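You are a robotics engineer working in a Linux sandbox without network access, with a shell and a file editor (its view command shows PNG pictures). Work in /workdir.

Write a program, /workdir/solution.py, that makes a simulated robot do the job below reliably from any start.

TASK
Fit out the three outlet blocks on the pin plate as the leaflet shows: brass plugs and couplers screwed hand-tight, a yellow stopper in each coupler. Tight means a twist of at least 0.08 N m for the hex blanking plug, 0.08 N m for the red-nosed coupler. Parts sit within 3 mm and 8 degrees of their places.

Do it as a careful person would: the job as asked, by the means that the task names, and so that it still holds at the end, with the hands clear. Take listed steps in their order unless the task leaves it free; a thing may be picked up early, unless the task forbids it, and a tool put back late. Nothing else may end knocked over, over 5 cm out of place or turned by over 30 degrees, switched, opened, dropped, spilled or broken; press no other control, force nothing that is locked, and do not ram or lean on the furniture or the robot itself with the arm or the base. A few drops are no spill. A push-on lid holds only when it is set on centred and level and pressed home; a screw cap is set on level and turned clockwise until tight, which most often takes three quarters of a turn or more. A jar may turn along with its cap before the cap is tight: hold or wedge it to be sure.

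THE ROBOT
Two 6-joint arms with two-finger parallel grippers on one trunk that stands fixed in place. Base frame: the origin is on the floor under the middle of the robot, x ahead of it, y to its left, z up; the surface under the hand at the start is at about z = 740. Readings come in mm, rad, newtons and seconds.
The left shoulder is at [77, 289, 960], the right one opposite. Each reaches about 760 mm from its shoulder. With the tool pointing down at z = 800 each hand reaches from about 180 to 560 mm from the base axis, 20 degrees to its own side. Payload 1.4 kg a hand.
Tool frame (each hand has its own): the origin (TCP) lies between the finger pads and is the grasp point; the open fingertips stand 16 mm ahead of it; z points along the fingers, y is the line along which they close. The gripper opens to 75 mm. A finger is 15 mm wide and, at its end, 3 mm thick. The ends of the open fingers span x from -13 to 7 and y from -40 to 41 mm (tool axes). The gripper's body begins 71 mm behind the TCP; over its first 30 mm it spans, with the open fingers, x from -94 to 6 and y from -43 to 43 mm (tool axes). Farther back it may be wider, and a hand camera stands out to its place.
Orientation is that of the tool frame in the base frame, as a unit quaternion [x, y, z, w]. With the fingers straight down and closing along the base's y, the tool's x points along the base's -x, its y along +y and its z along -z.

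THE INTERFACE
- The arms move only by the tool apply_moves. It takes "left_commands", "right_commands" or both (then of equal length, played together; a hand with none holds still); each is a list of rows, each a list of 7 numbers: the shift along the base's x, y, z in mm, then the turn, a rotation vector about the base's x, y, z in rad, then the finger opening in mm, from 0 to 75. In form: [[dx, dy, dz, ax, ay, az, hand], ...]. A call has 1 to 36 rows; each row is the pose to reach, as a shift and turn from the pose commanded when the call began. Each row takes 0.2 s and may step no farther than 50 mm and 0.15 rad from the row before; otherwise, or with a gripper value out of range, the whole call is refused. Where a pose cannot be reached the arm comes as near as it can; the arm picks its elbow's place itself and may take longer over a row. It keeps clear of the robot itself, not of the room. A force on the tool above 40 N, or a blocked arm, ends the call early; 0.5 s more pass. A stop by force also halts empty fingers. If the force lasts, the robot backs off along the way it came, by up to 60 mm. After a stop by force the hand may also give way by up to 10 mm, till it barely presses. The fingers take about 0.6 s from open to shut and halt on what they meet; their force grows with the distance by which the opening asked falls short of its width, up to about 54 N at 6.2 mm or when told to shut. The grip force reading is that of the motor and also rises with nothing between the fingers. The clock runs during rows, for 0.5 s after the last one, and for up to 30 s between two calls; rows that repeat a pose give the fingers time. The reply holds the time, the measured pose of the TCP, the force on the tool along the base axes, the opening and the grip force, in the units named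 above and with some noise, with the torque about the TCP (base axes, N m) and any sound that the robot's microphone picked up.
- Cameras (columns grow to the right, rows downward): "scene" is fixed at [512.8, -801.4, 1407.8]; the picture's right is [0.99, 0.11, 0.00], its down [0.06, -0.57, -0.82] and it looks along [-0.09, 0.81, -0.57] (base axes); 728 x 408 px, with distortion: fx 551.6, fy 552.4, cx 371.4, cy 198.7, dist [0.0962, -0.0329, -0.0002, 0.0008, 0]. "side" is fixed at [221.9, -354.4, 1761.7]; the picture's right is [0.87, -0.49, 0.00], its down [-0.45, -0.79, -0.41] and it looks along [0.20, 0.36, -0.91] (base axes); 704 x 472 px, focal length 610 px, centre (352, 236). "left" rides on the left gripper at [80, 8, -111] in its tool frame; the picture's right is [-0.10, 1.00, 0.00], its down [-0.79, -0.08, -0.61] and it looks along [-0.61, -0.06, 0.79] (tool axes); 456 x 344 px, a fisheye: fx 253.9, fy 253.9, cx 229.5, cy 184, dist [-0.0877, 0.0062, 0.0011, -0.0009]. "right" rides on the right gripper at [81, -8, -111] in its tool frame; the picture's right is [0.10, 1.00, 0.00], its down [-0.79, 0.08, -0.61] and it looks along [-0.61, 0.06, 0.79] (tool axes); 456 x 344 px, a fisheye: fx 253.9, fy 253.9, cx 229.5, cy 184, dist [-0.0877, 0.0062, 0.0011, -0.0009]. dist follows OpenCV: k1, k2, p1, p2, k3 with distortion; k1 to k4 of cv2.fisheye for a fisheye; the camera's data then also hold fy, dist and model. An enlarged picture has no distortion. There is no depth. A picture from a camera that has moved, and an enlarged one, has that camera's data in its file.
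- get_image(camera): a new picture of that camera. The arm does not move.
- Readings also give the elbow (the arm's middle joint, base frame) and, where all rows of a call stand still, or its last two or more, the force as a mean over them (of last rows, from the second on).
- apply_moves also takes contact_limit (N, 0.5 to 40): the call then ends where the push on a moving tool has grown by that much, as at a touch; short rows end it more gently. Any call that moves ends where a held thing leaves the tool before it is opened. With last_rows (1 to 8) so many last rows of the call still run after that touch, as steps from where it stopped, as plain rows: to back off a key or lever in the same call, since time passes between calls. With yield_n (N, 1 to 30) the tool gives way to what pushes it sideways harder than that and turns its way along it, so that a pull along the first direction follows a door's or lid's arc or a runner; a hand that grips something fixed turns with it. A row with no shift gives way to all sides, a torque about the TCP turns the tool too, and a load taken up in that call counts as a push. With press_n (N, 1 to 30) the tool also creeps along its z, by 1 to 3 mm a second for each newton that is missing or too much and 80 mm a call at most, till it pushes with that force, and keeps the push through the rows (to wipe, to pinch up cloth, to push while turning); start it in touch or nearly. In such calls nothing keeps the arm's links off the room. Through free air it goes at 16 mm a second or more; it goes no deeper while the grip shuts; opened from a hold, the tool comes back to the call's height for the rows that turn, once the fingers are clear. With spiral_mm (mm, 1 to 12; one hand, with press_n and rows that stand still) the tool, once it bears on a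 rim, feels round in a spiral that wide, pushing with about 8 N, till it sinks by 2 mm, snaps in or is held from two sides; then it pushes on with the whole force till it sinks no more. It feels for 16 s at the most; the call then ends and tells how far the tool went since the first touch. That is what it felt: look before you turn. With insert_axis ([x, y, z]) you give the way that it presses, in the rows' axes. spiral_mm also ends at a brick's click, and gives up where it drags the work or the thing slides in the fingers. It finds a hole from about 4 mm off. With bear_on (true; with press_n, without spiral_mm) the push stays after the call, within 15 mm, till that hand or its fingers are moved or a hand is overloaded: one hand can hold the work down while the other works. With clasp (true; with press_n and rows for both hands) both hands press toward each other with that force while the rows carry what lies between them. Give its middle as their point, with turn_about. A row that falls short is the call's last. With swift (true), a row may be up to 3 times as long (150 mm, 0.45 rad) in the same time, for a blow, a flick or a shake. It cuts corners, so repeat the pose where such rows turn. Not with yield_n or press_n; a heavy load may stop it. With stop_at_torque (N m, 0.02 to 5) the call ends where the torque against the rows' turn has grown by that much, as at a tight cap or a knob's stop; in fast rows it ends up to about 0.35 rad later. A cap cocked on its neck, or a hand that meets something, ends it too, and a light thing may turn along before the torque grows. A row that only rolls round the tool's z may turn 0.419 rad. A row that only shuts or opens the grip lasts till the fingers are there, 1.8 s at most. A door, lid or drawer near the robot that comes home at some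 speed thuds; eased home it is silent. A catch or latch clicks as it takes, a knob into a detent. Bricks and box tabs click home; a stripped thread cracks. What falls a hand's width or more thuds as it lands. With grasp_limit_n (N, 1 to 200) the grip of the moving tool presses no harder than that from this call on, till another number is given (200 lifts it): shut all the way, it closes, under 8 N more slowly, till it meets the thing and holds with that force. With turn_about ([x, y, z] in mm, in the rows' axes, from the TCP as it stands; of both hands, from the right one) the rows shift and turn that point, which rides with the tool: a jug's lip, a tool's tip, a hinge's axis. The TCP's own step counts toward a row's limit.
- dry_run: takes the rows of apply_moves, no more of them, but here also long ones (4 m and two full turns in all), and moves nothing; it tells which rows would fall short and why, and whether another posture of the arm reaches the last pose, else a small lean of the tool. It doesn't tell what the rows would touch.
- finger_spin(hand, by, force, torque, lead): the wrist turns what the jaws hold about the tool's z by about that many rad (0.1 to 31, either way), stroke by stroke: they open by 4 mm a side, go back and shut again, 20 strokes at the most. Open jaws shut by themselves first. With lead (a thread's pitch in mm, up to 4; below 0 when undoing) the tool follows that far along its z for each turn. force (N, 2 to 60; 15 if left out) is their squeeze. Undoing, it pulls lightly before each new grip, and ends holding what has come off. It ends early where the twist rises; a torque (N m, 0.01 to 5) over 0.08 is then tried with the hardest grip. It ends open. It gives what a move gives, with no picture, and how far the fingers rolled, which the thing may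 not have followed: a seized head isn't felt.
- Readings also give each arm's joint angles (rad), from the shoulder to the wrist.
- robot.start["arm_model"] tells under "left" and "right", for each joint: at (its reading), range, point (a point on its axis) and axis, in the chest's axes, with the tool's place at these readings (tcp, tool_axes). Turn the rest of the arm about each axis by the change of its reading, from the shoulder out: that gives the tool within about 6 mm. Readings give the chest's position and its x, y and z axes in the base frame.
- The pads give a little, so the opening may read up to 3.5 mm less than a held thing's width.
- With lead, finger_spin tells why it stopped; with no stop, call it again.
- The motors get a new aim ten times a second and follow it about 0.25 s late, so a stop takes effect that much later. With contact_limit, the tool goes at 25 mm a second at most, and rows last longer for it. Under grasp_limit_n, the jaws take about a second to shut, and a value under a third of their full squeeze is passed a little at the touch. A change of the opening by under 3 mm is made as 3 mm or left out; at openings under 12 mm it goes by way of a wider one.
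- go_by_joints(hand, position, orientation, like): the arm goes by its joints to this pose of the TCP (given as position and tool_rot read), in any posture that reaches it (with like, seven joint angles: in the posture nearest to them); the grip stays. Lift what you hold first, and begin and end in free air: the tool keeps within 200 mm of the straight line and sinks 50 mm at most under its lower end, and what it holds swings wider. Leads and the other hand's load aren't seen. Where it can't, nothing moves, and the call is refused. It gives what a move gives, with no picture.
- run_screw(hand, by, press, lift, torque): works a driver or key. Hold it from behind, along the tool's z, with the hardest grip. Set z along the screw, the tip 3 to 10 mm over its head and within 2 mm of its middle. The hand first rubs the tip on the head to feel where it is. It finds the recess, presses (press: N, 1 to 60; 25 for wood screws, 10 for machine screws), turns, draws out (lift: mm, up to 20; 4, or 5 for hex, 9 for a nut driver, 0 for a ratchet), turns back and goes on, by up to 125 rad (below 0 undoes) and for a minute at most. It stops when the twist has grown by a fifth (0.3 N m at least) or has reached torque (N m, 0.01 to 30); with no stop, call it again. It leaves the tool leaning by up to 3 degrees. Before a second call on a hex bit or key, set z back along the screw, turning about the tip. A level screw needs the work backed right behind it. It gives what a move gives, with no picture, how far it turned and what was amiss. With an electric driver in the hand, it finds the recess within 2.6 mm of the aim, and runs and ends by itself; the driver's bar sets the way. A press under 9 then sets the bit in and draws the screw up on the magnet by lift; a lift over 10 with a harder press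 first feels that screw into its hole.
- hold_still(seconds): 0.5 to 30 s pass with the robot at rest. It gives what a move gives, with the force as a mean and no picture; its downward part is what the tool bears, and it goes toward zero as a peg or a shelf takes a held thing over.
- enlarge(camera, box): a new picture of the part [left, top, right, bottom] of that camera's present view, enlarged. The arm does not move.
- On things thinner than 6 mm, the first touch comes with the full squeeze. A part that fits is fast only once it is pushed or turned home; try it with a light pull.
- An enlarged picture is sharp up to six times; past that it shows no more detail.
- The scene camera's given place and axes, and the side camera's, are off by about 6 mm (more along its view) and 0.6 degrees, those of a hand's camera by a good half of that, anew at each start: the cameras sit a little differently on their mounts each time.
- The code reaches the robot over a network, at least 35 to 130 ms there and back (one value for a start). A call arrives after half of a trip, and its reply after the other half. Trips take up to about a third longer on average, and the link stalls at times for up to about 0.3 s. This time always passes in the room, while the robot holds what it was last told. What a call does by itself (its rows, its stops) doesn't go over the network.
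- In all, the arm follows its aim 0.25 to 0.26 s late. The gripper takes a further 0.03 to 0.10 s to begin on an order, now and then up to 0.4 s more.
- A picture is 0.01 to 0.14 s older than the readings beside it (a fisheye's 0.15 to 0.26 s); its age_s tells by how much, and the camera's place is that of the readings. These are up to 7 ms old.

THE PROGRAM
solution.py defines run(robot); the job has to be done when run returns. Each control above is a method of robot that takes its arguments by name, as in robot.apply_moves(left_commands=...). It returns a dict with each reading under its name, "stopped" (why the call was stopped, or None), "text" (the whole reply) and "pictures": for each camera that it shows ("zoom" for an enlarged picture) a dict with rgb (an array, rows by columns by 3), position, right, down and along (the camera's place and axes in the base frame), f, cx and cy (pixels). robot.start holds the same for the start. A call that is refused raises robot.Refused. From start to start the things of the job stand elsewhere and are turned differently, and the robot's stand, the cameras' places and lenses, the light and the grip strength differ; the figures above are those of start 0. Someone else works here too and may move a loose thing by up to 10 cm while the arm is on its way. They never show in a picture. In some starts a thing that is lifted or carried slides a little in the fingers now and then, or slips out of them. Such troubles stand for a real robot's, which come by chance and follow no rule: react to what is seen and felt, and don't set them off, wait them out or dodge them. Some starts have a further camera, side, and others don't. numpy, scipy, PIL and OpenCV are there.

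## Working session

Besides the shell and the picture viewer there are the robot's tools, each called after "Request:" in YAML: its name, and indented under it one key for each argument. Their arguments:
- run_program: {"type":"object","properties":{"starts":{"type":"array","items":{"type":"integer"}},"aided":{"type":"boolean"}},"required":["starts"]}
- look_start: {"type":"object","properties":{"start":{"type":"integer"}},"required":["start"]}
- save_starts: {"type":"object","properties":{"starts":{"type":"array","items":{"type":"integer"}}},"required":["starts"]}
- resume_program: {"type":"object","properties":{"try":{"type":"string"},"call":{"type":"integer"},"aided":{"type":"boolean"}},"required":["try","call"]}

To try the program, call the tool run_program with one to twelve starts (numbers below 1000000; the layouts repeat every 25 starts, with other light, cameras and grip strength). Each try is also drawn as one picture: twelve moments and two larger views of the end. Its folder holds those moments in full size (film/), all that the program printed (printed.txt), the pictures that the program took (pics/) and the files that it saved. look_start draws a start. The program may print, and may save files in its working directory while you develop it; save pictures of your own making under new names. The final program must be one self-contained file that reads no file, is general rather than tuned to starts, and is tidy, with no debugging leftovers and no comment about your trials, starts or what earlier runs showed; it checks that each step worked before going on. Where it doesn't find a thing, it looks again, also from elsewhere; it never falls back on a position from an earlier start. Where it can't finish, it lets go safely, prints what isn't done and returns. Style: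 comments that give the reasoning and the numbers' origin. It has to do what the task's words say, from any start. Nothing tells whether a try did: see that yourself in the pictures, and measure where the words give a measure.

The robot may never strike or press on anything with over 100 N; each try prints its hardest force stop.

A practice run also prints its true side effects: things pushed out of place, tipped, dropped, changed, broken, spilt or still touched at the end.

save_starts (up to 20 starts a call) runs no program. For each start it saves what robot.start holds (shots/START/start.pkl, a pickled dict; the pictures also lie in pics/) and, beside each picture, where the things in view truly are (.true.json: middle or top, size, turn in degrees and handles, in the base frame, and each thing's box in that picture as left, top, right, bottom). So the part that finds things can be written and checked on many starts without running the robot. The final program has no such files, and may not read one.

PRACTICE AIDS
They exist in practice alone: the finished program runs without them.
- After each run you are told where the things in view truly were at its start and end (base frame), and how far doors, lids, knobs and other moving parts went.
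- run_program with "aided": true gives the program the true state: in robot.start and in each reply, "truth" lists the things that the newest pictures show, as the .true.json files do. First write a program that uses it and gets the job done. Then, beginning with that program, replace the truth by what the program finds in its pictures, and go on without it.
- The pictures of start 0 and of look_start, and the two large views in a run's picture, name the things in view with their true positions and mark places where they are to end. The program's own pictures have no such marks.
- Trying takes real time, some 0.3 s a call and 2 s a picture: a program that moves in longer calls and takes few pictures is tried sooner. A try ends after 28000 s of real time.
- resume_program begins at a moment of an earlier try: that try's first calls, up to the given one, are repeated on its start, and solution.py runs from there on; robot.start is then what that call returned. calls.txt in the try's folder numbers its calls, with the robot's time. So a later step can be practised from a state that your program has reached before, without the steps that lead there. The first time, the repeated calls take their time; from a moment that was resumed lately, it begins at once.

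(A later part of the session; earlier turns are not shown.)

```bash
cd /workdir && cat dev/src/35_shapes* dev/src/37_finding*
```

```text
# ---------------------------------------------------------------- the kinds of things
# A thing's frame has its origin in the middle of the underside and z up as it is fitted. The sizes were measured in
# enlarged pictures.

RED_STEP = np.array([-0.1, 1.0, 0.8])  # in shade, from the red plastic to wood, green, metal or the dark fingers


class Turned:
    """A turned part. Rows of `profile` hold a height, a radius and the tint from there on, from the bottom's middle
    to the top's; `flats` (height from, height to, width) mills a hexagon on it.

    `tint` is the colour that gives it away, `anchor` the height of that, and `sure` the likeness (see `likeness`) that
    tells it from other things. It is gripped at the height `pinch` with `squeeze` N and weighs `weight` N. Let go at a
    tilt of up to `steady`, about half of that at which it tips over, it settles.
    """

    def __init__(self, name, profile, tint, anchor, sure, pinch, squeeze, weight, steady, flats=(0, 0, 0)):
        self.name, self.tint, self.anchor, self.sure, self.flats = name, tint, anchor * Z, sure, flats
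        self.pinch, self.squeeze, self.weight, self.steady = pinch * Z, squeeze, weight, steady
        heights, radii, tints = np.array(profile, float).T
        self.length, self.radius = heights.max(), radii.max()
        self.width, self.centre = flats[2] or 2 * self.radius, self.length / 2 * Z
        self.size = np.hypot(self.length / 2, self.radius)
        self.core = np.linspace(self.radius, self.length - self.radius, 5)[:, None] * Z
        self.section = np.zeros((int(10 * self.length) + 21, int(10 * self.radius) + 11), np.uint8)  # 0.1 mm a pixel
        cv2.fillPoly(self.section, [np.round(10 * np.c_[radii, heights + 1]).astype(np.int32)], 1)
        self.section = cv2.erode(self.section, np.ones((5, 5), np.uint8))

        angles = round_about(48)
        mesh = np.minimum(radii[:, None], self.milled(heights[:, None], angles))[..., None] * ring(angles)
        mesh += heights[:, None, None] * Z
        around, up = np.roll(mesh, -1, 1) - mesh, np.diff(mesh, axis=0)
        normals = unit(np.cross(around[:-1] + around[1:], up))
        tints = np.broadcast_to(tints[:-1, None, None], normals.shape)
        # Every edge of the mesh: a point, its direction, and the normals, tints and inward ways of its two faces.
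        rings = [mesh[1:-1] + around[1:-1] / 2, unit(around[1:-1]), normals[:-1], normals[1:],
                 tints[:-1], tints[1:], -unit(up[:-1]), unit(up[1:])]
        rows, marks = [np.concatenate(rings, -1).reshape(-1, 24)], []
        for i, span in enumerate(distance(up[:, 0])):
            count = int(span / 1.2) if heights[i] != heights[i + 1] else 0
            for share in (np.arange(count) + 0.5) / max(count, 1):
                rows.append(np.concatenate([mesh[i] + share * up[i], unit(up[i]), np.roll(normals[i], 1, 0), normals[i],
                                            tints[i], tints[i], -unit(np.roll(around[i], 1, 0)), unit(around[i])], -1))
            count = round(span / 3.5)
            for share in (np.arange(count) + 0.5) / max(count, 1):
                marks.append(np.concatenate([mesh[i] + share * up[i], normals[i], tints[i, :, :1]], -1)[1::3])
        self.mesh = np.concatenate(rows).reshape(-1, 8, 3).transpose(1, 0, 2)
        self.skin = np.concatenate(marks)
        self.hull = np.concatenate([mesh[1:-1, ::4].reshape(-1, 3), self.skin[:, :3]])

    def milled(self, heights, angles):
        low, high, width = self.flats
        return np.where((low < heights) & (heights <= high), width / 2 / np.cos(wrap(angles, np.pi / 3)), np.inf)

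    def hides(self, points, eye):
        ray = points[:, None] + unit(eye - points)[:, None] * np.geomspace(0.5, 30, 12)[:, None]
        radii, heights = distance(ray[..., :2]), ray[..., 2]
        solid = sample(self.section, 10 * np.stack([radii, heights + 1], -1), cv2.INTER_NEAREST, cv2.BORDER_CONSTANT)
        return ((solid > 0) & (radii < self.milled(heights, heading(ray)) - 0.2)).any(1)

    def outline(self, eye):
        points, along, normal_a, normal_b, tint_a, tint_b, into_a, into_b = self.mesh
        a, b = (normal_a * (eye - points)).sum(1) > 0, (normal_b * (eye - points)).sum(1) > 0
        red_a, red_b = tint_a[:, 0] == RED, tint_b[:, 0] == RED
        # A bend shows as a change of light or of what is mirrored, but hardly on the dark red plastic.
        bend = ~red_a & ~red_b & ((normal_a * normal_b).sum(1) < 0.85)
        shown = np.flatnonzero((a != b) | (a & b & (bend | (tint_a[:, 0] != tint_b[:, 0]))))
        shown = shown[~self.hides(points[shown], eye)]
        from_a = (a & ~(b & red_b))[shown, None]
        return np.c_[points[shown], along[shown], -np.where(from_a, into_a[shown], into_b[shown]),
                     np.where(from_a, red_a[shown, None], red_b[shown, None]) * RED_STEP]

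    def marks(self, eye):
        """Points of the surface that show from `eye`, and their tints."""
        facing = (self.skin[:, 3:6] * unit(eye - self.skin[:, :3])).sum(1)
        skin = self.skin[facing > np.where(self.skin[:, 6] == BLUE, 0.75, 0.25)]  # at a slant the thread's glint hides the blue
        skin = skin[~self.hides(skin[:, :3], eye)]
        return skin[:, :3], skin[:, 6].astype(int)

    def postures(self, count):
        """The turns in which it can rest: upright, on its head, and lying in `count` directions."""
        standing = rot(np.arange(0, 60, 15 if self.flats[2] else 60)[:, None] * DEG * Z)
        return [*standing, *(standing @ rot(np.pi * X)), *(rot(round_about(count)[:, None] * Z) @ rot(np.pi / 2 * Y))]


PLUG = Turned("plug", [(0, 0, BRASS), (0, 6.65, BRASS), (1.1, 8.17, BRASS), (3.1, 8.17, BLUE), (7, 8.17, BRASS),
                       (10.4, 8.17, BRASS), (10.41, 9.25, BRASS), (11.3, 11, BRASS), (21, 11, BRASS), (22, 9.25, BRASS),
                       (22, 0, BRASS)], flats=(10.4, 22, 19),
              tint=BRASS, anchor=12, sure=0.2, pinch=18, squeeze=25, weight=0.4, steady=15 * DEG)
COUPLER = Turned("coupler", [(24, 0, STEEL), (24, 3.5, STEEL), (0, 3.5, STEEL), (0, 7.4, STEEL), (1, 7.88, STEEL),
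                             (9.3, 7.88, STEEL), (10.1, 9.27, STEEL), (20.2, 9.27, STEEL), (21.5, 8.63, STEEL),
                             (24.3, 8.63, STEEL), (24.3, 9.93, STEEL), (46.9, 9.93, RED), (49, 9.85, RED), (50.2, 9.07, RED),
                             (50.2, 6.25, RED), (46.9, 5.9, STEEL), (26, 5.9, STEEL), (26, 0, STEEL)],
                 tint=RED, anchor=49, sure=0.22, pinch=36, squeeze=60, weight=0.6, steady=4 * DEG)
STOPPER = Turned("stopper", [(0, 0, YELLOW), (0, 4.9, YELLOW), (0.55, 5.5, YELLOW), (8, 5.5, YELLOW), (8, 9, YELLOW),
                             (18, 9, YELLOW), (19, 8, YELLOW), (19, 0, YELLOW)],
                 tint=YELLOW, anchor=13, sure=0.35, pinch=16.5, squeeze=20, weight=0.0, steady=10 * DEG)


class Block:
    """An outlet block: its inlet points to -x."""

    HALF, HEIGHT = np.array([38.5, 25.64]), 26.0
    PORTS = np.array([[-20.1, 0, HEIGHT], [20.1, 0, HEIGHT]])
    HOLES = lattice([-31.75, 31.75], [-19.08, 19.08], [HEIGHT])
    name, tint, width, length, radius, size = "block", BLUE, 2 * HALF[1], HEIGHT, HALF[1], 56
    sure, squeeze, weight, steady = 0.45, 60, 2.6, 3 * DEG
    core = lattice(np.arange(-42, 20, 10), [0], [13])
    anchor, centre, pinch = np.array([-61.0, 0, 16]), np.array([-12.0, 0, 13]), np.array([-3.0, 0, 11])

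    def __init__(self):
        self.collar = ring(round_about(16)) @ rot(np.pi / 2 * Y).T
        self.hull = np.concatenate([lattice(np.linspace(-1, 1, 9), np.linspace(-1, 1, 7), [0, 1]) * [*self.HALF, self.HEIGHT],
                                    *(11 * self.collar + [x, 0, 13] for x in (-50, -62.5))])

    def outline(self, eye):
        """The chamfers mirror one thing or another, so only the holes' far sides and the far edges are used."""
        (x, y), top = self.HALF, self.HEIGHT
        rows = [circle_edges(hole, 2.5, 16, METAL - HOLLOW) for hole in self.HOLES]
        for port in self.PORTS:
            bore = circle_edges(port - 1.1 * Z, 7.77, 40, METAL - HOLLOW)
            rows.append(bore[bore[:, 6:9] @ unit(eye - port) < 0.6])
        box = slab_edges((-x, x, -y, y), top - 0.5, top - 0.5, eye, 2, np.zeros(3))
        rows.append(box[((eye - box[:, :3]) * box[:, 6:9]).sum(1) < -3])
        return np.concatenate(rows)

    def marks(self, eye):
        collar = 10 * self.collar[self.collar @ unit(eye - self.anchor) > 0.1] + [-61, 0, 13]
        top = lattice([-22, 0, 22], [-18, 18], [self.HEIGHT])
        return np.r_[collar, top], np.r_[[BLUE] * len(collar), [STEEL] * len(top)].astype(int)

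    def postures(self, count):
        return list(rot(round_about(count)[:, None] * Z))


BLOCK = Block()
KINDS = (BLOCK, PLUG, COUPLER, STOPPER)  # in the leaflet's order


# ---------------------------------------------------------------- finding things

COARSE, FINE = 1.5, 3.0  # pixels per mm at which things are sought and judged
TINT_WEIGHTS = np.array([0.10, 0.10, 0.15, 0.15, 0.15])


def template(patch, kind, T):
    """What a thing at T should show in a patch: for each point its cue (see `cues`), its pixel and its weight."""
    seen_from = inv(patch.eye) @ T
    eye = inv(seen_from)[:3, 3]
    pixels, normals = across(patch, moved_edges(seen_from, kind.outline(eye)))
    ways = np.round(heading(normals) * WAYS / np.pi).astype(int) % WAYS
    points, tints = kind.marks(eye)
    marks = patch.pixels(apply(seen_from, points))
    edge_weights, mark_weights = patch.sees(pixels), patch.sees(marks)
    edge_weights = edge_weights / max(edge_weights.sum(), 0.6 * len(pixels))
    mark_weights = mark_weights * (TINT_WEIGHTS / np.maximum(np.bincount(tints, mark_weights, 5), 5))[tints]
    return np.r_[ways, WAYS + tints], np.r_[pixels, marks], np.r_[edge_weights, mark_weights].astype(np.float32)


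def cues(patch, slack):
    """Maps of edges and tints. A tint that is missing counts against a thing."""
    tints = [cv2.GaussianBlur(cv2.dilate(tint, None, iterations=slack), (0, 0), 0.7) for tint in patch.tints()]
    return np.concatenate([patch.streaks(slack), 2 * np.array(tints) - 1 - (np.arange(5) <= BRASS)[:, None, None]], dtype=np.float32)


def slide(picture, kind, guesses, reach):
    """Slides the template of each guessed pose over the picture by up to `reach` mm. Gives (score, pose), best first."""
    centres = np.array([apply(T, kind.centre) for T in guesses])
    patch = picture.facing(centres.mean(0), distance(centres, centres.mean(0)).max() + kind.size + reach + 4, COARSE)
    steps = int(reach * COARSE)
    windows = np.lib.stride_tricks.sliding_window_view(cues(patch, 1), (2 * steps + 1,) * 2, (1, 2))
    results = []
    for T, centre in zip(guesses, centres):
        cue, pixels, weights = template(patch, kind, T)
        u, v = np.clip(np.round(pixels).astype(int) - steps, 0, windows.shape[1] - 1).T
        scores = np.tensordot(weights, windows[cue, v, u], 1)
        shift = np.array(np.unravel_index(scores.argmax(), scores.shape)[::-1]) - steps
        results.append((scores.max(), shifted(T, patch.eye[:3, :2] @ shift / patch.scale(centre))))
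    return sorted(results, key=lambda result: -result[0])


def likeness(picture, kind, T):
    """How well a thing at T explains the picture."""
    patch = picture.facing(apply(T, kind.centre), kind.size + 3, FINE)
    cue, pixels, weights = template(patch, kind, T)
    u, v = np.clip(np.round(pixels).astype(int), 0, patch.size - 1).T
    return float(weights @ cues(patch, 1)[cue, v, u])


def refine(picture, kind, T, shifts, turns):
    """Fits the edges of a thing near T. It may shift by about these vectors and turn by these about its centre."""
    shifts, turns = np.array(shifts) @ T[:3, :3], np.array(turns) @ T[:3, :3]
    freedom = np.r_[np.c_[shifts, 0 * shifts], np.c_[np.cross(kind.centre, turns), turns]].T
    patch = picture.facing(apply(T, kind.centre), kind.size + 8, 4)
    return Fit([patch], kind.outline, T, freedom, (6, 4, 3, 3)).pose


def track(picture, kind, T, reach, turns):
    """The best template within `reach` mm of T and about three times these turns from it."""
    for share in (2, 1):
        vectors = share * lattice(*[(0, -1, 1)] * len(turns)) @ np.array(turns)
        T = slide(picture, kind, [turned(T, vector, apply(T, kind.centre)) for vector in vectors], reach)[0][1]
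        reach = 3
    return T


def settle(kind, T, sight):
    """Moves a thing along the line of sight, which is where a picture leaves it in doubt, till it rests on the bench."""
    slides = np.arange(-24, 24, 0.4)
    points = apply(T, kind.hull) + slides[:, None, None] * sight
    gaps = (points[..., 2] - ground(points, 3.5)).min(1)
    return shifted(T, slides[(gaps ** 2 + (slides / 4) ** 2).argmin()] * sight)


def downhill(kind, T):
    """The way down a step of the bench that a long thing at T may lean over, else zero."""
    ways = ring(round_about(16))
    heights = ground(apply(T, kind.centre) + 0.8 * kind.size * ways)
    return unit((heights.mean() - heights) @ ways) * (np.ptp(heights) > 4 and kind.size > max(20, kind.length * abs(T[2, 2])))


def follow_up(picture, kind, T, reach):
    """The likeness and the pose of a thing that rests on the bench within `reach` mm of T, and turned much like it."""
    sight = unit(apply(T, kind.centre) - picture.eye[:3, 3])
    leaning = bool(0.1 < abs(T[2, 2]) < 0.99)  # then at any angle; else it is level
    tilt = 0.06 if leaning else 0.025
    T = track(picture, kind, T, reach, [1.2 / kind.size * Z] + leaning * [0.05 * unit(np.cross(Z, T[:3, 2]))])
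    T = settle(kind, refine(picture, kind, T, [X, Y, Z, 8 * sight], [tilt * X, tilt * Y, 0.1 * Z]), sight)
    T = refine(picture, kind, T, [X, Y, Z], [tilt * X / 2, tilt * Y / 2, 0.05 * Z])
    return likeness(picture, kind, T), T


def identify(picture, kind, pixel):
    """The likeness and the pose of the best thing of this kind whose anchor shows near a pixel."""
    sight, level = picture.rays(pixel), ground(picture.at_height(pixel, BOARD_TOP + 10))

    def resting(R):
        return placed(R, kind.anchor, picture.at_height(pixel, level - ((kind.hull - kind.anchor) @ R[2]).min()))

    guesses = [resting(R) for R in kind.postures(12 * round(kind.size / 8))]
    for T in guesses[:]:
        down = downhill(kind, T)
        if down.any():
            guesses += [resting(rot(np.cross(Z, down) * tilt) @ T[:3, :3]) for tilt in (15 * DEG, 29 * DEG)]
    tried, results = [], []
    for score, T in (ranking := slide(picture, kind, guesses, 11)):
        if len(tried) < 5 and score > ranking[0][0] - 0.15 and all(distance(T[:3, :3].ravel(), R.ravel()) > 0.3 for R in tried):
            tried.append(T[:3, :3])
            results.append(follow_up(picture, kind, T, 4))
    return max(results, key=lambda result: result[0])


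def peaks(strength, least):
    """The pixels of a map's summits, the highest first."""
    v, u = np.nonzero((strength == cv2.dilate(strength, np.ones((15, 15)))) & (strength > least))
    return np.c_[u, v][np.argsort(-strength[v, u])]


def recognise(picture, kind, point):
    """The likeness and the pose of the best thing of this kind that has some part near a point."""
    pixel = picture.project(point)
    if kind is not PLUG:  # whose brass is the colour of wood
        patch = picture.facing(point, kind.size + 12, FINE)
        tinted = cv2.GaussianBlur(patch.tints()[kind.tint] * patch.clear, (0, 0), 4 * FINE)
        if tinted.max() < 0.04:
            return -1, None
        pixel = picture.project(patch.at_height(peaks(tinted, 0)[0], point[2]))
    return identify(picture, kind, pixel)
```

```bash
cd /workdir && cat dev/src/40_arm* dev/src/45_scene*
```

```text
# ---------------------------------------------------------------- an arm

OPEN = 75.0
PINCH = np.array([0.0, 0, 11])  # things are gripped 5 mm from the fingertips, as most of them lie low
# A finger's sections from tip to root: z, x from, x to, thickness (tool axes).
FINGER = np.array([[16, -6, 6.3, 3], [-10, -30, 6.3, 7], [-33, -51, 6.3, 15], [-44, -66, 6.3, 19], [-54, -95, 6.3, 22],
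                   [-71, -95, 6.3, 22]])
BODY = lattice([-94, 7], [-45, 45], [-60, -101])


def finger_points(opening, side, grow=0.0):
    return np.array([[x, side * (opening / 2 + y), z + grow] for z, x0, x1, thick in FINGER
                     for x in (x0 - grow, x1 + grow) for y in (-grow, thick + grow)])


def fingertip_edges(opening):
    """The fingertips' outline as the hand camera sees it: the pad's slant and end, the tip and the back."""
    rows = []
    for side in (-1, 1):
        corners = np.array([[-21, 0, -1.6], [-6, 0, 14.4], [5.8, 0, 14.4], [5.8, 1.2, 14.4], [6.2, 1.6, 14.9],
                            [6.2, 2.7, 14.9], [6.3, 3.25, 12.4], [6.3, 6.6, -7.6]])
        corners = (corners + opening / 2 * Y) * [1, side, 1]
        for i, outwards, spacing in ((0, -side * Y, 1.5), (1, -side * Y, 1), (2, Z + X, 0.25), (4, Z + X, 0.25),
                                     (6, side * Y, 1.2)):
            rows.append(line_edges(corners[i], corners[i + 1], outwards, spacing))
    return np.concatenate(rows)


def with_midpoints(points):
    """A convex body's corners and points between them, since a fisheye bends its edges."""
    return ((points[:, None] + points[None]) / 2).reshape(-1, 3)


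def grown(kind, by):
    return kind.hull + by * unit(kind.hull - kind.centre)


class Arm:
    """Moves one arm in the board's frame.

    The readings are the motors'. A Kalman filter, fed by the hand camera's pictures of the bench, keeps what
    separates them from the truth: an offset per joint, the place of the arm's foot, and a rest that belongs to
    the present posture and fades as the arm moves on.
    """

    DOUBT = np.r_[np.array([2, 3, 4, 4, 3, 3]) * DEG, 30, 30, 20, 0.7 * DEG, 0.7 * DEG, 3 * DEG]
    REST = np.r_[1.0, 1.0, 0.7, 0.25 * DEG, 0.25 * DEG, 0.2 * DEG]
    FRICTION = np.array([0.15, 0.60, 0.35, 0.30, 0.30, 0.35]) * DEG  # it leaves each joint this far behind its aim
    STIFFNESS = np.array([80, 80, 80, 10, 10, 10])  # N m for each rad that a joint is short of its aim

    def __init__(self, robot, hand):
        self.robot, self.hand, self.side = robot, hand, SIDE[hand]
        self.q = None
        self.read(robot.start)
        self.lens = robot.start["pictures"][hand]
        axes = Rotation.from_matrix(np.c_[self.lens["right"], self.lens["down"], self.lens["along"]]).as_matrix()
        self.mount = inv(forward(self.side, self.q)) @ pose(axes, self.lens["position"])
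        self.foot = np.eye(4)
        self.errors = np.zeros(18)
        self.doubt = np.diag(np.r_[self.DOUBT, self.REST] ** 2)
        self.aim, self.grip = self.q.copy(), OPEN
        self.bias, self.way = np.zeros(6), np.zeros(6)
        self.lost_aim = False
        self.cargo, self.held = None, None  # the kind of thing in the fingers, and its pose in the tool's frame

    # ---- where it is

    def read(self, reply):
        last = self.q
        turn = Rotation.from_quat(reply[self.hand + "_tool_rot"]).as_matrix()
        self.q = inverse(self.side, pose(turn, reply[self.hand + "_position"]))
        self.opening = reply[self.hand + "_grip_width"]
        self.reply = reply  #D
        if last is not None:
            kept = np.exp(-np.abs(self.q - last).sum() / 0.8 - 0.03)
            fade = np.r_[np.ones(12), np.full(6, kept)]
            self.errors *= fade
            self.doubt = self.doubt * np.outer(fade, fade) + np.diag(np.r_[np.zeros(12), (1 - kept ** 2) * self.REST ** 2])

    def shaken(self):
        """Contact takes up the play in the joints, by millimetres that no reading shows."""
        self.doubt[12:, 12:] += np.diag((2.5 * self.REST) ** 2)

    def mounting(self, errors):
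        pivot = pose(p=shoulder(self.side))
        return self.foot @ pivot @ step(errors[6:12]) @ inv(pivot)

    def tool_at(self, q, errors=None):
        errors = self.errors if errors is None else errors
        return self.mounting(errors) @ forward(self.side, q + errors[:6]) @ step(errors[12:])

    @property
    def tool(self):
        return self.tool_at(self.q)

    def joints_for(self, T):
        return inverse(self.side, inv(self.mounting(self.errors)) @ T @ inv(step(self.errors[12:]))) - self.errors[:6]

    # ---- looking

    def picture(self):
        return Picture(self.robot.get_image(camera=self.hand)["pictures"][self.hand], self.tool @ self.mount)

    def enlarged(self, point, radius):
        """An enlarged picture of a ball round a point."""
        wide = Picture(self.lens, self.tool @ self.mount)
        centre = wide.project(point)
        if not wide.sees(centre):
            raise Trouble("a place to be looked at is out of view")
        half = max(radius * wide.scale(point), 38)  # a smaller box would be enlarged beyond sharpness
        box = np.r_[np.maximum(centre - half, 0), np.minimum(centre + half, wide.size)].round().astype(int).tolist()
        return Picture(self.robot.enlarge(camera=self.hand, box=box)["pictures"]["zoom"], wide.eye)

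    def masked(self, picture):
        for body in (BODY, finger_points(self.opening, 1, 2), finger_points(self.opening, -1, 2)):
            picture.hide(apply(inv(self.mount), with_midpoints(body)))
        return picture

    def locate(self, pictures, outline=bench_edges):
        """Corrects the tool's pose, and the pictures' with it, by known edges in them."""
        eye = self.tool @ self.mount
        J = slopes(lambda errors: gap(eye, self.tool_at(self.q, errors) @ self.mount), self.errors, np.full(18, 1e-4))[1]
        prior = J @ self.doubt @ J.T
        # The bench is fitted in the expected camera's frame, so its motion there is the camera's, reversed.
        for picture in pictures:
            picture.eye = np.eye(4)
            if self.cargo:
                picture.hide(apply(inv(self.mount) @ self.held, grown(self.cargo, 1.5)))
        pixels = 3 * np.sqrt(np.trace(prior[:3, :3]) + 200 ** 2 * np.trace(prior[3:, 3:])) * pictures[0].focal[0] / 200
        reaches = [reach for reach in (30, 18, 10) if reach < 1.3 * pixels] + [6, 4, 3]
        fit = Fit(pictures, lambda point: moved_edges(inv(eye), outline(apply(eye, point))), np.eye(4),
                  np.linalg.cholesky(prior), reaches)
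        good = fit.count >= 40 and fit.share > 0.4
        before = self.tool  #D
        if good:
            gain = self.doubt @ J.T @ np.linalg.inv(prior)
            self.errors = self.errors + gain @ gap(fit.pose, np.eye(4))
            self.doubt = self.doubt - gain @ (prior - fit.spread) @ gain.T + np.diag(np.r_[np.zeros(12), self.REST / 6] ** 2)
        for picture in pictures:
            picture.eye = self.tool @ self.mount
        log('      locate', self.hand, good, fit.count, fit.share, 'surprise', fit.surprise, 'moved', apply(self.tool, PINCH) - apply(before, PINCH))  #D
        keep('locate', self, pictures[0], ok=good)  #D
        return good

    def find_fingers(self):
        """Corrects the camera's place on the hand by where the open fingertips show."""
        mount = self.mount
        for picture, doubt, reaches in ((self.picture(), 4, (16, 12, 8, 5, 3, 2)),
                                        (self.enlarged(apply(self.tool, 5 * Z), 55), 1, (5, 3, 3))):
            picture.eye = mount
            fit = Fit([picture], lambda _: fingertip_edges(self.opening), np.eye(4), doubt * np.eye(6)[:, :3], reaches)
            log('  fingers', fit.count, fit.share, fit.pose[:3, 3])  #D
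            if fit.share < 0.5:
                return False
            mount = inv(fit.pose) @ mount
        self.mount = mount
        return True

    def find_board(self):
        picture = self.masked(self.picture())
        eyes = [inv(board) @ picture.eye for board in board_guesses(picture)]
        picture.eye = np.eye(4)
        # A camera that is 6 degrees off still looks at the board, so the doubt is a turn about it as well as a shift.
        fits = [(Fit([picture], lambda point: moved_edges(inv(eye), bench_edges(apply(eye, point))), np.eye(4),
                     np.diag(np.r_[20, 20, 20, np.full(3, 4 * DEG)]), (30, 24, 18, 12, 8, 5, 3, 3)), eye) for eye in eyes]
        log('  board', [(fit.count, round(fit.share, 2)) for fit, eye in fits])  #D
        fits = [(fit, eye) for fit, eye in fits if fit.count >= 120 and fit.share > 0.5]
        if not fits:
            return False
        fit, eye = max(fits, key=lambda pair: pair[0].count)
        # First the foot is set so that the tool is roughly right; the filter then shares out what is left.
        tool, read = eye @ inv(self.mount @ fit.pose), forward(self.side, self.q)
        turn = rot(heading((tool[:3, :3] @ read[:3, :3].T)[:, 0]) * Z)
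        self.foot = pose(turn, (tool[:3, 3] - turn @ read[:3, 3]) * [1, 1, 0])
        self.errors, self.doubt = np.zeros(18), np.diag(np.r_[self.DOUBT, self.REST] ** 2)
        for _ in range(4):
            now = self.tool
            J = slopes(lambda errors: gap(now, self.tool_at(self.q, errors)), self.errors, np.full(18, 1e-4))[1]
            gain = self.doubt @ J.T @ np.linalg.inv(J @ self.doubt @ J.T)
            self.errors = gain @ (gap(now, tool) + J @ self.errors)
        self.doubt = self.doubt - 0.995 * gain @ J @ self.doubt
        return self.locate([picture])

    # ---- moving

    def strain(self, q, force, point):
        """How far the aims must lead the joints for a point of the tool to exert a force."""
        J = slopes(lambda q: apply(self.tool_at(q), point), q, np.full(6, 1e-4))[1]
        return J.T @ force / 1000 / self.STIFFNESS

    def send(self, aims, **options):
        """Plays joint aims as rows. Gives whether they ran to their end; a stop that was not asked for is trouble."""
        steps = [self.aim]
        for aim in aims:
            x = gap(forward(self.side, steps[-1]), forward(self.side, aim))
            count = int(max(distance(x[:3]) / 46, distance(x[3:]) / 0.14)) + 1
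            steps += list(np.linspace(steps[-1], aim, count + 1)[1:])
        for first in range(1, len(steps), 36):
            start = forward(self.side, self.aim)
            rows = [[*(T[:3, 3] - start[:3, 3]), *rotvec(T[:3, :3] @ start[:3, :3].T), self.grip]
                    for T in forward(self.side, np.array(steps[first:first + 36]))]
            reply = self.robot.apply_moves(**{self.hand + "_commands": np.round(rows, 5).tolist()}, **options)
            self.read(reply)
            self.aim = steps[first:first + 36][-1]
            heard(self, reply)  #D
            if reply["stopped"] is not None:
                self.aim, self.lost_aim = self.q.copy(), True
                if "stop_at_torque" not in options:
                    raise Trouble(f"the arm stopped: {reply['stopped']}")
                return False
        return True

    def follow(self, path, force=0 * Z, rest=2, **options):
        """Runs through joint angles, each joint led by what friction and load keep it behind, and by what makes
        the held thing's underside exert a force."""
        aims, last = [], self.q
        for q in path:
            self.way = np.where(np.abs(q - last) > 0.02 * DEG, np.sign(q - last), self.way)
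            aims.append(q + self.bias + self.way * self.FRICTION)
            if self.cargo:
                aims[-1] += self.strain(q, force + self.cargo.weight * Z, self.held[:3, 3])
            last = q
        return self.send(aims + aims[-1:] * rest, **options)

    def paced(self, path_at, speed):
        """Samples a path of joint angles over 0..1 into rows, easing in and out. Speed is in mm a row."""
        shares = np.linspace(0, 1, 25)
        poses = forward(self.side, np.array([path_at(share) for share in shares]))
        gaps = np.array([gap(a, b) for a, b in zip(poses, poses[1:])])
        lengths = np.r_[0, np.cumsum(np.maximum(distance(gaps[:, :3]), 330 * distance(gaps[:, 3:])) + 1e-6)]
        t = np.linspace(0, 1, int(np.ceil(1.3 * lengths[-1] / speed)) + 2)[1:]
        eased = t - 0.3 * np.sin(2 * np.pi * t) / (2 * np.pi)
        return [path_at(share) for share in np.interp(eased * lengths[-1], lengths, shares)]

    def sweep(self, path_at, speed=34):
        """A long move through free air. What it leaves over tells how the aims are off."""
        self.follow(self.paced(path_at, speed))
        short = path_at(1) - self.q
        if self.lost_aim:
            self.aim, self.lost_aim = self.aim - short, False
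        elif np.abs(short).max() < 2 * DEG:
            self.bias += 0.2 * short
        log('      swept', self.hand, 'q', np.degrees(self.q).round(), 'short', np.degrees(short), 't', self.reply['time_s'])  #D

    def swing(self, q):
        start = self.q
        self.sweep(lambda share: start + share * (q - start))

    def line(self, *poses, speed=15):
        """Goes straight from pose to pose."""
        poses = (self.tool, *poses)

        def path_at(share):
            leg = min(int(share * (len(poses) - 1)), len(poses) - 2)
            return self.joints_for(blend(poses[leg], poses[leg + 1], share * (len(poses) - 1) - leg))
        self.follow(self.paced(path_at, speed))

    def bear(self, q, force):
        """Aims at joint angles such that the held thing's underside exerts a force there."""
        aim = q + self.bias + self.strain(q, force + self.cargo.weight * Z, self.held[:3, 3])
        self.send([*np.linspace(self.aim, aim, 4)[1:], aim])

    def set_grip(self, opening, force=200):
        self.grip = opening
        self.send([self.aim] * 2, grasp_limit_n=force)


# ---------------------------------------------------------------- the scene and its dangers

# The robot's deck juts out over the table's edge: its front, underside and top in the base frame.
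DECK_FRONT, DECK_LOW, DECK_TOP = 168.0, 798.0, 852.0
# The leaflet on its easel: half its width, its height, and how far it leans back for each mm of that.
LEAFLET_HALF, LEAFLET_HEIGHT, LEAFLET_SLANT = 210.0, 265.0, np.tan(35 * DEG)
WORK_AREA = (-215, 215, -420, 420)  # the board and a hand's width round it


class Thing:
    def __init__(self, kind, T, likeness):
        self.kind, self.pose, self.likeness, self.fitted = kind, T, likeness, False

    @property
    def centre(self):
        return apply(self.pose, self.kind.centre)

    def outline(self, eye):
        return moved_edges(self.pose, self.kind.outline(apply(inv(self.pose), eye)))

    def covers(self, eye, points, margin):
        """Whether the lines of sight to points run through the box round it."""
        eye, points = apply(inv(self.pose), eye), apply(inv(self.pose), points)
        box = np.array([self.kind.hull.min(0) - margin, self.kind.hull.max(0) + margin])
        crossings = (box - eye) / (points - eye + 1e-9)[..., None, :]
        return crossings.min(-2).max(-1) < np.minimum(crossings.max(-2).min(-1), 1)

    def overlaps(self, other):
        cores = apply(self.pose, self.kind.core)[:, None], apply(other.pose, other.kind.core)
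        return distance(*cores).min() < 0.75 * (self.kind.radius + other.kind.radius)


class Scene:
    def __init__(self):
        self.things = []
        self.base = np.eye(4)  # the robot's base in the board's frame
        # Till it is seen, the leaflet is taken to stand all along the far side of the work area.
        self.leaflet, self.leaflet_half = pose(p=(WORK_AREA[1] - 15, 0, TABLE_TOP)), np.inf

    def add(self, thing):
        """Of two things in one place, the likelier one is kept."""
        rivals = [other for other in self.things if other.overlaps(thing)]
        if all(not other.fitted and other.likeness < thing.likeness for other in rivals) or thing.fitted:
            self.things = [other for other in self.things if other.fitted or other not in rivals] + [thing]

    def loose(self, kind):
        return [thing for thing in self.things if thing.kind is kind and not thing.fitted]

    def missing(self):
        return [kind for kind in KINDS if sum(thing.kind is kind for thing in self.things) < len(SEATS)]

    def landmarks(self, eye, stack=()):
        """The edges that tell an arm its place: those of a stack of things, else of the bench and the seated blocks."""
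        parts = []
        for owner in stack or [None, *(thing for thing in self.things if thing.fitted and thing.kind is BLOCK)]:
            rows = owner.outline(eye) if owner else bench_edges(eye)
            for thing in self.things:
                if thing is not owner:
                    rows = rows[~thing.covers(eye, rows[:, :3], 2.5)]
            parts.append(rows)
        return np.concatenate(parts)

    def behind_deck(self, eyes, points):
        a, b = (np.asarray(p) @ self.base[:3, :3] - self.base[:3, 3] @ self.base[:3, :3] for p in (eyes, points))
        share = np.clip((a[..., 2] - DECK_TOP) / np.maximum(a[..., 2] - b[..., 2], 1), 0, 1)
        return a[..., 0] + share * (b[..., 0] - a[..., 0]) < DECK_FRONT + 4

    def above(self, tools, height):
        """Tool poses drawn back from the bench. They keep to the pads' plane, and veer from the deck where it is near."""
        nearness = ramp(apply(inv(self.base), tools[..., :3, 3])[..., :1], DECK_FRONT + 80, DECK_FRONT + 40)
        way, closing = height * Z + 0.8 * nearness * max(height - 12, 0) * self.base[:3, 0], tools[..., :3, 1]
        return shifted(tools, way - closing * (way * closing).sum(-1, keepdims=True))

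    def find_leaflet(self, pictures):
        """Finds the leaflet's lower edge: paper above it, wood before it."""
        x, y, yaw = lattice(np.arange(170, 330, 4), np.arange(-200, 201, 20), np.arange(-15, 16, 1.5) * DEG).T
        feet = pose(rot(yaw[:, None] * Z), np.c_[x, y, TABLE_TOP + 0 * x])
        edge = np.linspace(-LEAFLET_HALF, LEAFLET_HALF, 21)[:, None] * Y
        scores = np.zeros(len(feet))
        for picture in pictures:
            paper = ramp(picture.shades[..., 0] - picture.shades[..., 2], 0.6, 0.4)
            above, before = (picture.project(apply(feet, edge + offset)) for offset in ([4, 0, 6], [-7, 0, 0]))
            scores += ((sample(paper, above) - sample(paper, before) - 0.3) * picture.sees(above) * picture.sees(before)).sum(1)
        log('  leaflet', scores.max(), feet[scores.argmax()][:3, 3], np.degrees(yaw[scores.argmax()]))  #D
        if scores.max() > 8:
            self.leaflet, self.leaflet_half = feet[scores.argmax()], LEAFLET_HALF + 20


def hand_points(shut, wide):
    """Points on the hand, as its fingers move between two openings, each with the room that it needs.

    The fingertips are placed by sight and may come near; farther back, errors grow.
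    """
    points = []
    for z in (16, 8, 0, -10, -21, -33, -44, -54):
        x0, x1, thick = (np.interp(-z, -FINGER[:, 0], FINGER[:, i]) for i in (1, 2, 3))
        section = np.r_[lattice(np.linspace(x0, x1, int((x1 - x0) / 15) + 2), [wide / 2 + thick], [z]),
                        lattice([x0, x1], [shut / 2], [z])]
        points += [np.c_[section * [1, side, 1], np.full(len(section), (16 - z) / 15)] for side in (-1, 1)]
    half = max(45, wide / 2 + 22)
    points += [lattice(np.linspace(-95, 7, 8), [-half, half], [-71, -101], [6]),
               lattice([-95, 7], np.linspace(-half, half, 7)[1:-1], [-71, -101], [6])]
    points += [lattice([x], [-22, 0, 22], [z], [6]) for x, z in ((102, -123), (89.5, -107), (72, -121), (85, -138))]  # camera
    points += [lattice([25, 42, 58], [-10, 10], [-115], [6]), lattice([-44], [0], [-130, -166, -240], [45])]  # bracket, wrist
    return np.concatenate(points)


class Relief:
    """The heights of the bench and of what stands about, to rate poses of the hand by.

    Things `without` are left out; those `underfoot` count as bench, which the fingertips may all but touch.
    """

    CELL, CORNER, SHAPE = 2, np.array([-280, -560]), (380, 560)
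    REACHES = np.array([0, 2, 4, 8, 12, 16, 24, 34, 50, 70, 96], np.float32)
    PLACES = np.concatenate([np.indices(SHAPE).transpose(1, 2, 0) * CELL + CORNER, np.zeros(SHAPE + (1,))], -1)
    GROUND = ground(PLACES).astype(np.float32)

    def __init__(self, scene, without=(), underfoot=()):
        self.scene = scene
        x, y, _ = apply(inv(scene.leaflet), self.PLACES).transpose(2, 0, 1)
        heights = (TABLE_TOP + np.minimum(x / LEAFLET_SLANT, LEAFLET_HEIGHT)) * (x > 0) * (np.abs(y) < scene.leaflet_half)
        # Nothing is sought beyond the work area, so things of a hand's height are taken to stand there.
        heights = np.maximum(heights, (TABLE_TOP + 120) * (np.abs(self.PLACES[..., 1]) > WORK_AREA[3] + 60)).astype(np.float32)
        floor = self.GROUND.copy()
        for thing in scene.things:
            if thing not in without:
                hull, target = apply(thing.pose, thing.kind.hull), floor if thing in underfoot else heights
                outline = cv2.convexHull(np.c_[self.cells(hull)[::-1]].astype(np.int32))
                np.maximum(target, cv2.fillConvexPoly(np.zeros_like(target), outline, hull[:, 2].max()), out=target)
        self.floor = np.max([self.spread(floor, reach) - 2 * reach for reach in (0, 2, 4)], 0)  # steps get a steep skirt
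        levels = [heights]
        for growth in np.diff(self.REACHES):
            levels.append(self.spread(levels[-1], growth))
        self.levels = np.stack(levels, -1)

    def spread(self, heights, reach):
        return cv2.dilate(heights, cv2.getStructuringElement(cv2.MORPH_ELLIPSE, (2 * int(reach / self.CELL) + 1,) * 2))

    def cells(self, points):
        return tuple(np.clip((points[..., i] - self.CORNER[i]) / self.CELL + 0.5, 0, self.SHAPE[i] - 1).astype(int) for i in (0, 1))

    def room(self, points):
        """How far points are from what stands about, sideways or upwards."""
        return np.minimum(points[..., 2:].astype(np.float32) - self.levels[self.cells(points)], self.REACHES).max(-1)

    def deck_room(self, tools, body):
        x, z = ((inv(self.scene.base) @ tools)[:, ::2, :] @ np.c_[body[:, :3], np.ones(len(body))].T).transpose(1, 0, 2)
        return (np.maximum(x - DECK_FRONT, np.maximum(z - DECK_TOP, DECK_LOW - z)) - body[:, 3]).min(1)

    def danger(self, tools, body):
        """For each tool pose: about 1 where the points of `body` have little room to spare, and 20 where they strike."""
        dangers = np.zeros(len(tools))
        for first in range(0, len(tools), 1000):
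            points = apply(tools[first:first + 1000], body[:, :3])
            floor = (points[..., 2] - self.floor[self.cells(points)] - body[:, 3]).min(1)
            room = np.minimum((self.room(points) - body[:, 3]).min(1), self.deck_room(tools[first:first + 1000], body))
            dangers[first:first + 1000] = 1.5 * np.exp(np.minimum(-floor / 1.5, 20)) + 12 * np.exp(-room / 3)
        return dangers
```

```bash
cd /workdir && cat dev/src/50_planning*
```

```text
# ---------------------------------------------------------------- planning
# The hand cannot stand a lying part up in its port in one go, and not every port is in reach of the arm that can
# pick it. So a thing may be put down and gripped anew. Costs are on the scale of `Relief.danger`.

HOVER = 70  # the height from which a place is looked at and approached
HOPELESS = 25
STROKE = 8  # of the 24 spins: two flats of a hexagon
SPINS = pose(rot(round_about(24)[:, None] * Z))


class Slot:
    """Where a thing belongs: its pose there is `home`, and on its way down it first touches `depth` higher."""

    # The thread is 7.5 mm long, the stopper's stem 8; the pins stand 9 mm above the seat.
    PLACES = {BLOCK: (0 * Z, 9), PLUG: (BLOCK.PORTS[0] - 7.5 * Z, 7.5), COUPLER: (BLOCK.PORTS[1] - 7.5 * Z, 7.5),
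              STOPPER: (BLOCK.PORTS[1] + (COUPLER.length - 7.5 - 8) * Z, 8)}

    def __init__(self, kind, seat):
        place, self.depth = self.PLACES[kind]
        self.kind, self.seat, self.home = kind, seat, seat @ pose(p=place)
        self.mouth = self.home[:3, 3] + self.depth * Z
        self.threaded = kind in (PLUG, COUPLER)
        self.bearers = {BLOCK: (), STOPPER: (BLOCK, COUPLER)}.get(kind, (BLOCK,))
        self.thing = None

    def __str__(self):
        return f"the {self.kind.name} of the {('right', 'middle', 'left')[1 + int(np.sign(self.seat[1, 3]))]} outlet"

    def stack(self, scene):
        """The fitted things on which this one is to sit."""
        return [thing for thing in scene.things
                if thing.fitted and thing.kind in self.bearers and abs(thing.pose[1, 3] - self.seat[1, 3]) < BLOCK.radius]


def grips(kind):
    """The poses in the tool's frame in which a thing can be held: by its sides at any lean, or by its ends."""
    leaning = tool_turn(0, round_about(72)).transpose(0, 2, 1)
    if kind is BLOCK:
        leaning = leaning[leaning[:, 2, 2] < -0.4]
        return placed(np.r_[leaning, leaning @ rot(np.pi * Z)], kind.pinch, PINCH)
    # Fingers that come from its underside take it 5 mm sooner, for a part on its head has its grip right on the bench.
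    sideways = placed(leaning @ rot(np.pi / 2 * Z), kind.pinch, PINCH) @ pose(p=np.outer(2.5 * (1 + leaning[:, 2, 2]), Z))
    # A long part that lies by a step of the bench may leave room for the fingers only lower down.
    lower = [sideways[np.abs(leaning[:, 2, 2]) < 0.8][::2] @ pose(p=by * Z) for by in np.arange(11, kind.pinch[2] - 10, 11)]
    return np.concatenate([sideways, *lower, placed(rot(np.outer([-1, 1], np.pi / 2 * X)), kind.centre, PINCH)])


def grip_width(kind, held):
    return np.where(np.abs(held[..., 1, 2]) > 0.7, kind.length, kind.width)


def grip_opening(kind, held):
    """9 mm to spare on each side is twice what the hand misses its place by."""
    return np.minimum(grip_width(kind, held) + 18, OPEN)


def squared(kind, T):
    """A resting thing's pose without the noise in its tilt; for a lying part, rolled so that its y axis is level."""
    axis = T[:3, 2]
    if abs(axis[2]) > 0.99:
        return turned(T, np.cross(axis, np.sign(axis[2]) * Z), apply(T, kind.centre))
    if kind is BLOCK or abs(axis[2]) > 0.8:
        return T
    level = unit(np.cross(Z, axis))
    return pose(np.c_[np.cross(level, axis), level, axis], T[:3, 3])


def grounded(kind, R, spot):
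    """The pose in which a thing with the turn R touches the bench, its centre over a spot."""
    return placed(R, kind.centre, spot - ((kind.hull - kind.centre) @ R[2]).min() * Z)


def levelled(kind, T):
    """The pose into which a thing drops when it is let go at T, on level ground."""
    centre, axis = apply(T, kind.centre), T[:3, 2]
    to = np.sign(axis[2]) * Z if abs(axis[2]) > 0.8 else unit(axis * [1, 1, 0])
    return grounded(kind, rot(np.cross(axis, to)) @ T[:3, :3], np.r_[centre[:2], ground(centre)])


def rate(arm, relief, kind, poses, helds):
    """The costs and the tool's poses for holding a thing at each of `poses` in each of the ways `helds`."""
    tools = poses[..., None, :, :] @ inv(helds)
    costs = np.full(tools.shape[:-2], np.inf)
    for width in np.unique(grip_width(kind, helds)):
        alike = grip_width(kind, helds) == width
        open_to = np.nonzero(alike & (tools[..., 2, 2] < -0.4) & (np.abs(tools[..., 2, 1]) < 0.6))
        low = tools[open_to]
        high = relief.scene.above(low, HOVER)
        room = np.minimum(joint_room(arm.joints_for(low)), joint_room(arm.joints_for(high)))
        open_to, low, high, room = tuple(i[room > 0] for i in open_to), low[room > 0], high[room > 0], room[room > 0]
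        body = hand_points(width, grip_opening(kind, helds[alike][0]))
        deck = np.minimum(relief.deck_room(relief.scene.above(low, HOVER / 3), body),
                          relief.deck_room(high, hand_points(width, OPEN)))
        unseen = relief.scene.behind_deck((high @ arm.mount)[:, :3, 3], low[:, :3, 3] - 10 * relief.scene.base[:3, 0])
        # Besides danger: joints near their limits, a strong lean, and above all a cant, with one finger low.
        costs[open_to] = (relief.danger(low, body) + 12 * np.exp(-deck / 3) + 6 * unseen + 4.5 * np.exp(-room / 0.06)
                          + 0.4 * low[:, 2, 0] ** 2 + 10 * low[:, 2, 1] ** 2 + 0.5 * (width != kind.width))
    return costs, tools


class Plan:
    """The cheapest ways into a slot, by either arm and over any rests on the bench."""

    REGRIP = 2.5

    def __init__(self, scene, arms, slot):
        self.scene, self.slot, self.kind = scene, slot, slot.kind
        self.grips, self.spins = grips(self.kind), SPINS[:1] if self.kind is BLOCK else SPINS
        self.relief, self.slot_relief = Relief(scene), Relief(scene, underfoot=slot.stack(scene))
        postures = self.kind.postures(12)
        self.rests = np.array([grounded(self.kind, R, spot) for spot in self.spots() for R in postures[:1] + postures[-12:]])
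        axes = self.grips[:, :3, 2]
        tilts = np.arccos(np.clip(axes @ axes.T, -1, 1))
        pinches = apply(inv(self.grips), PINCH[None])[:, 0]
        alike = (distance(pinches[:, None], pinches) < 2) & (self.grips[:, None, 1, 1] * self.grips[:, 1, 1] > -0.5)
        tilting = np.where(alike & (tilts < 1.05 * self.kind.steady), (tilts / self.kind.steady) ** 2, np.inf)

        # Value iteration: `to_go` is what is left to pay for a thing at each rest, `in_hand` for one in each grip.
        taking = {arm: rate(arm, self.relief, self.kind, self.rests[:, None] @ self.spins, self.grips)[0].min(1) for arm in arms}
        leaving = {arm: (taking[arm][:, None] + tilting).min(2) + self.REGRIP for arm in arms}
        fitting = {arm: self.rate_fitting(arm, self.grips)[0].min(0) for arm in arms}
        self.to_go = np.full(len(self.rests), np.inf)
        for _ in range(5):
            self.in_hand = {arm: np.minimum(fitting[arm], (leaving[arm] + self.to_go[:, None]).min(0)) for arm in arms}
            self.to_go = np.min([(taking[arm] + self.in_hand[arm]).min(1) for arm in arms], 0)

    def spots(self):
        """Level places on the board and the rack, well away from other things and from each other."""
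        places = lattice(np.arange(-126, 127, 14), np.arange(-300, 301, 14), [0])
        places[:, 2] = ground(places)
        under = places[:, None] + np.outer([0.5, 1], (self.kind.size + 6) * ring(round_about(12))).reshape(-1, 3)
        room = np.minimum(self.relief.room(places), 70)
        good = (ground(under, -4) == places[:, 2:]).all(1) & (room >= min(self.kind.size + 20, 70)) & (places[:, 2] < PLATE_TOP)
        spots = []
        for place in places[good][np.argsort(distance(places[good, :2]) - 3 * room[good])]:
            if all(distance(place, spot) > 55 for spot in spots):
                spots.append(place)
        return spots

    def rate_fitting(self, arm, helds):
        costs, tools = rate(arm, self.slot_relief, self.kind, self.slot.home @ self.spins, helds)
        # At a lean of about 0.3 rad the camera sees both the part's foot and the place it goes to.
        costs += ((np.arctan2(-tools[..., 2, 0], -tools[..., 2, 2]) - 0.3) / 0.35) ** 4
        if self.slot.threaded:
            costs = np.max([np.roll(costs, turn, 0) for turn in range(STROKE + 1)], 0)
        return costs, tools

    def pick(self, thing, arms, near=None):
        """The cost, the arm, the tool's pose and the grip for taking a thing; if possible with the tool turned as `near`."""
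        T, relief = squared(self.kind, thing.pose), Relief(self.scene, without=[thing])
        if self.kind is BLOCK:
            # Pads that meet it askew roll it level with themselves.
            rolls = np.arange(-3, 4) * 10 * DEG
            poses, askew = np.array([turned(T, roll * T[:3, 0], apply(T, BLOCK.pinch)) for roll in rolls]), (rolls / 0.2) ** 2
        else:
            poses, askew = T @ SPINS, (wrap(round_about(24), np.pi / 3) / 0.5) ** 2 * (self.kind is PLUG and abs(T[2, 2]) > 0.8)
        options = []
        for arm in arms:
            costs, tools = rate(arm, relief, self.kind, poses, self.grips)
            costs += askew[:, None] + self.in_hand[arm]
            change = 0 if near is None else np.minimum(distance(tools[..., :3, :3], near[:3, :3]).sum(-1) / 3, 1)
            best = np.unravel_index((costs + change).argmin(), costs.shape)
            options.append((costs[best], arm, tools[best], self.grips[best[1]]))
        return min(options, key=lambda option: option[0])

    def release(self, arm, may_fit=True):
        """For the thing that an arm holds: the cost, the tool's pose at letting go, and whether that is in the slot."""
        tilts = np.linspace(-1, 1, 5)
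        helds = np.array([turned(arm.held, tilt * self.kind.steady * Y, PINCH) for tilt in tilts])
        costs, tools = rate(arm, self.relief, self.kind, self.rests[:, None] @ self.spins, helds)
        costs += tilts ** 2 + self.REGRIP + np.minimum(self.to_go, HOPELESS)[:, None, None]
        best = np.unravel_index(costs.argmin(), costs.shape)
        centre = apply(self.rests[best[0]], self.kind.centre)
        rest = grounded(self.kind, (tools[best] @ arm.held)[:3, :3], np.r_[centre[:2], ground(centre)])
        fit_costs, fit_tools = self.rate_fitting(arm, arm.held[None])
        if may_fit and fit_costs.min() < costs[best]:
            return fit_costs.min(), fit_tools[fit_costs.argmin(), 0], True
        return costs[best], rest @ inv(arm.held), False
```

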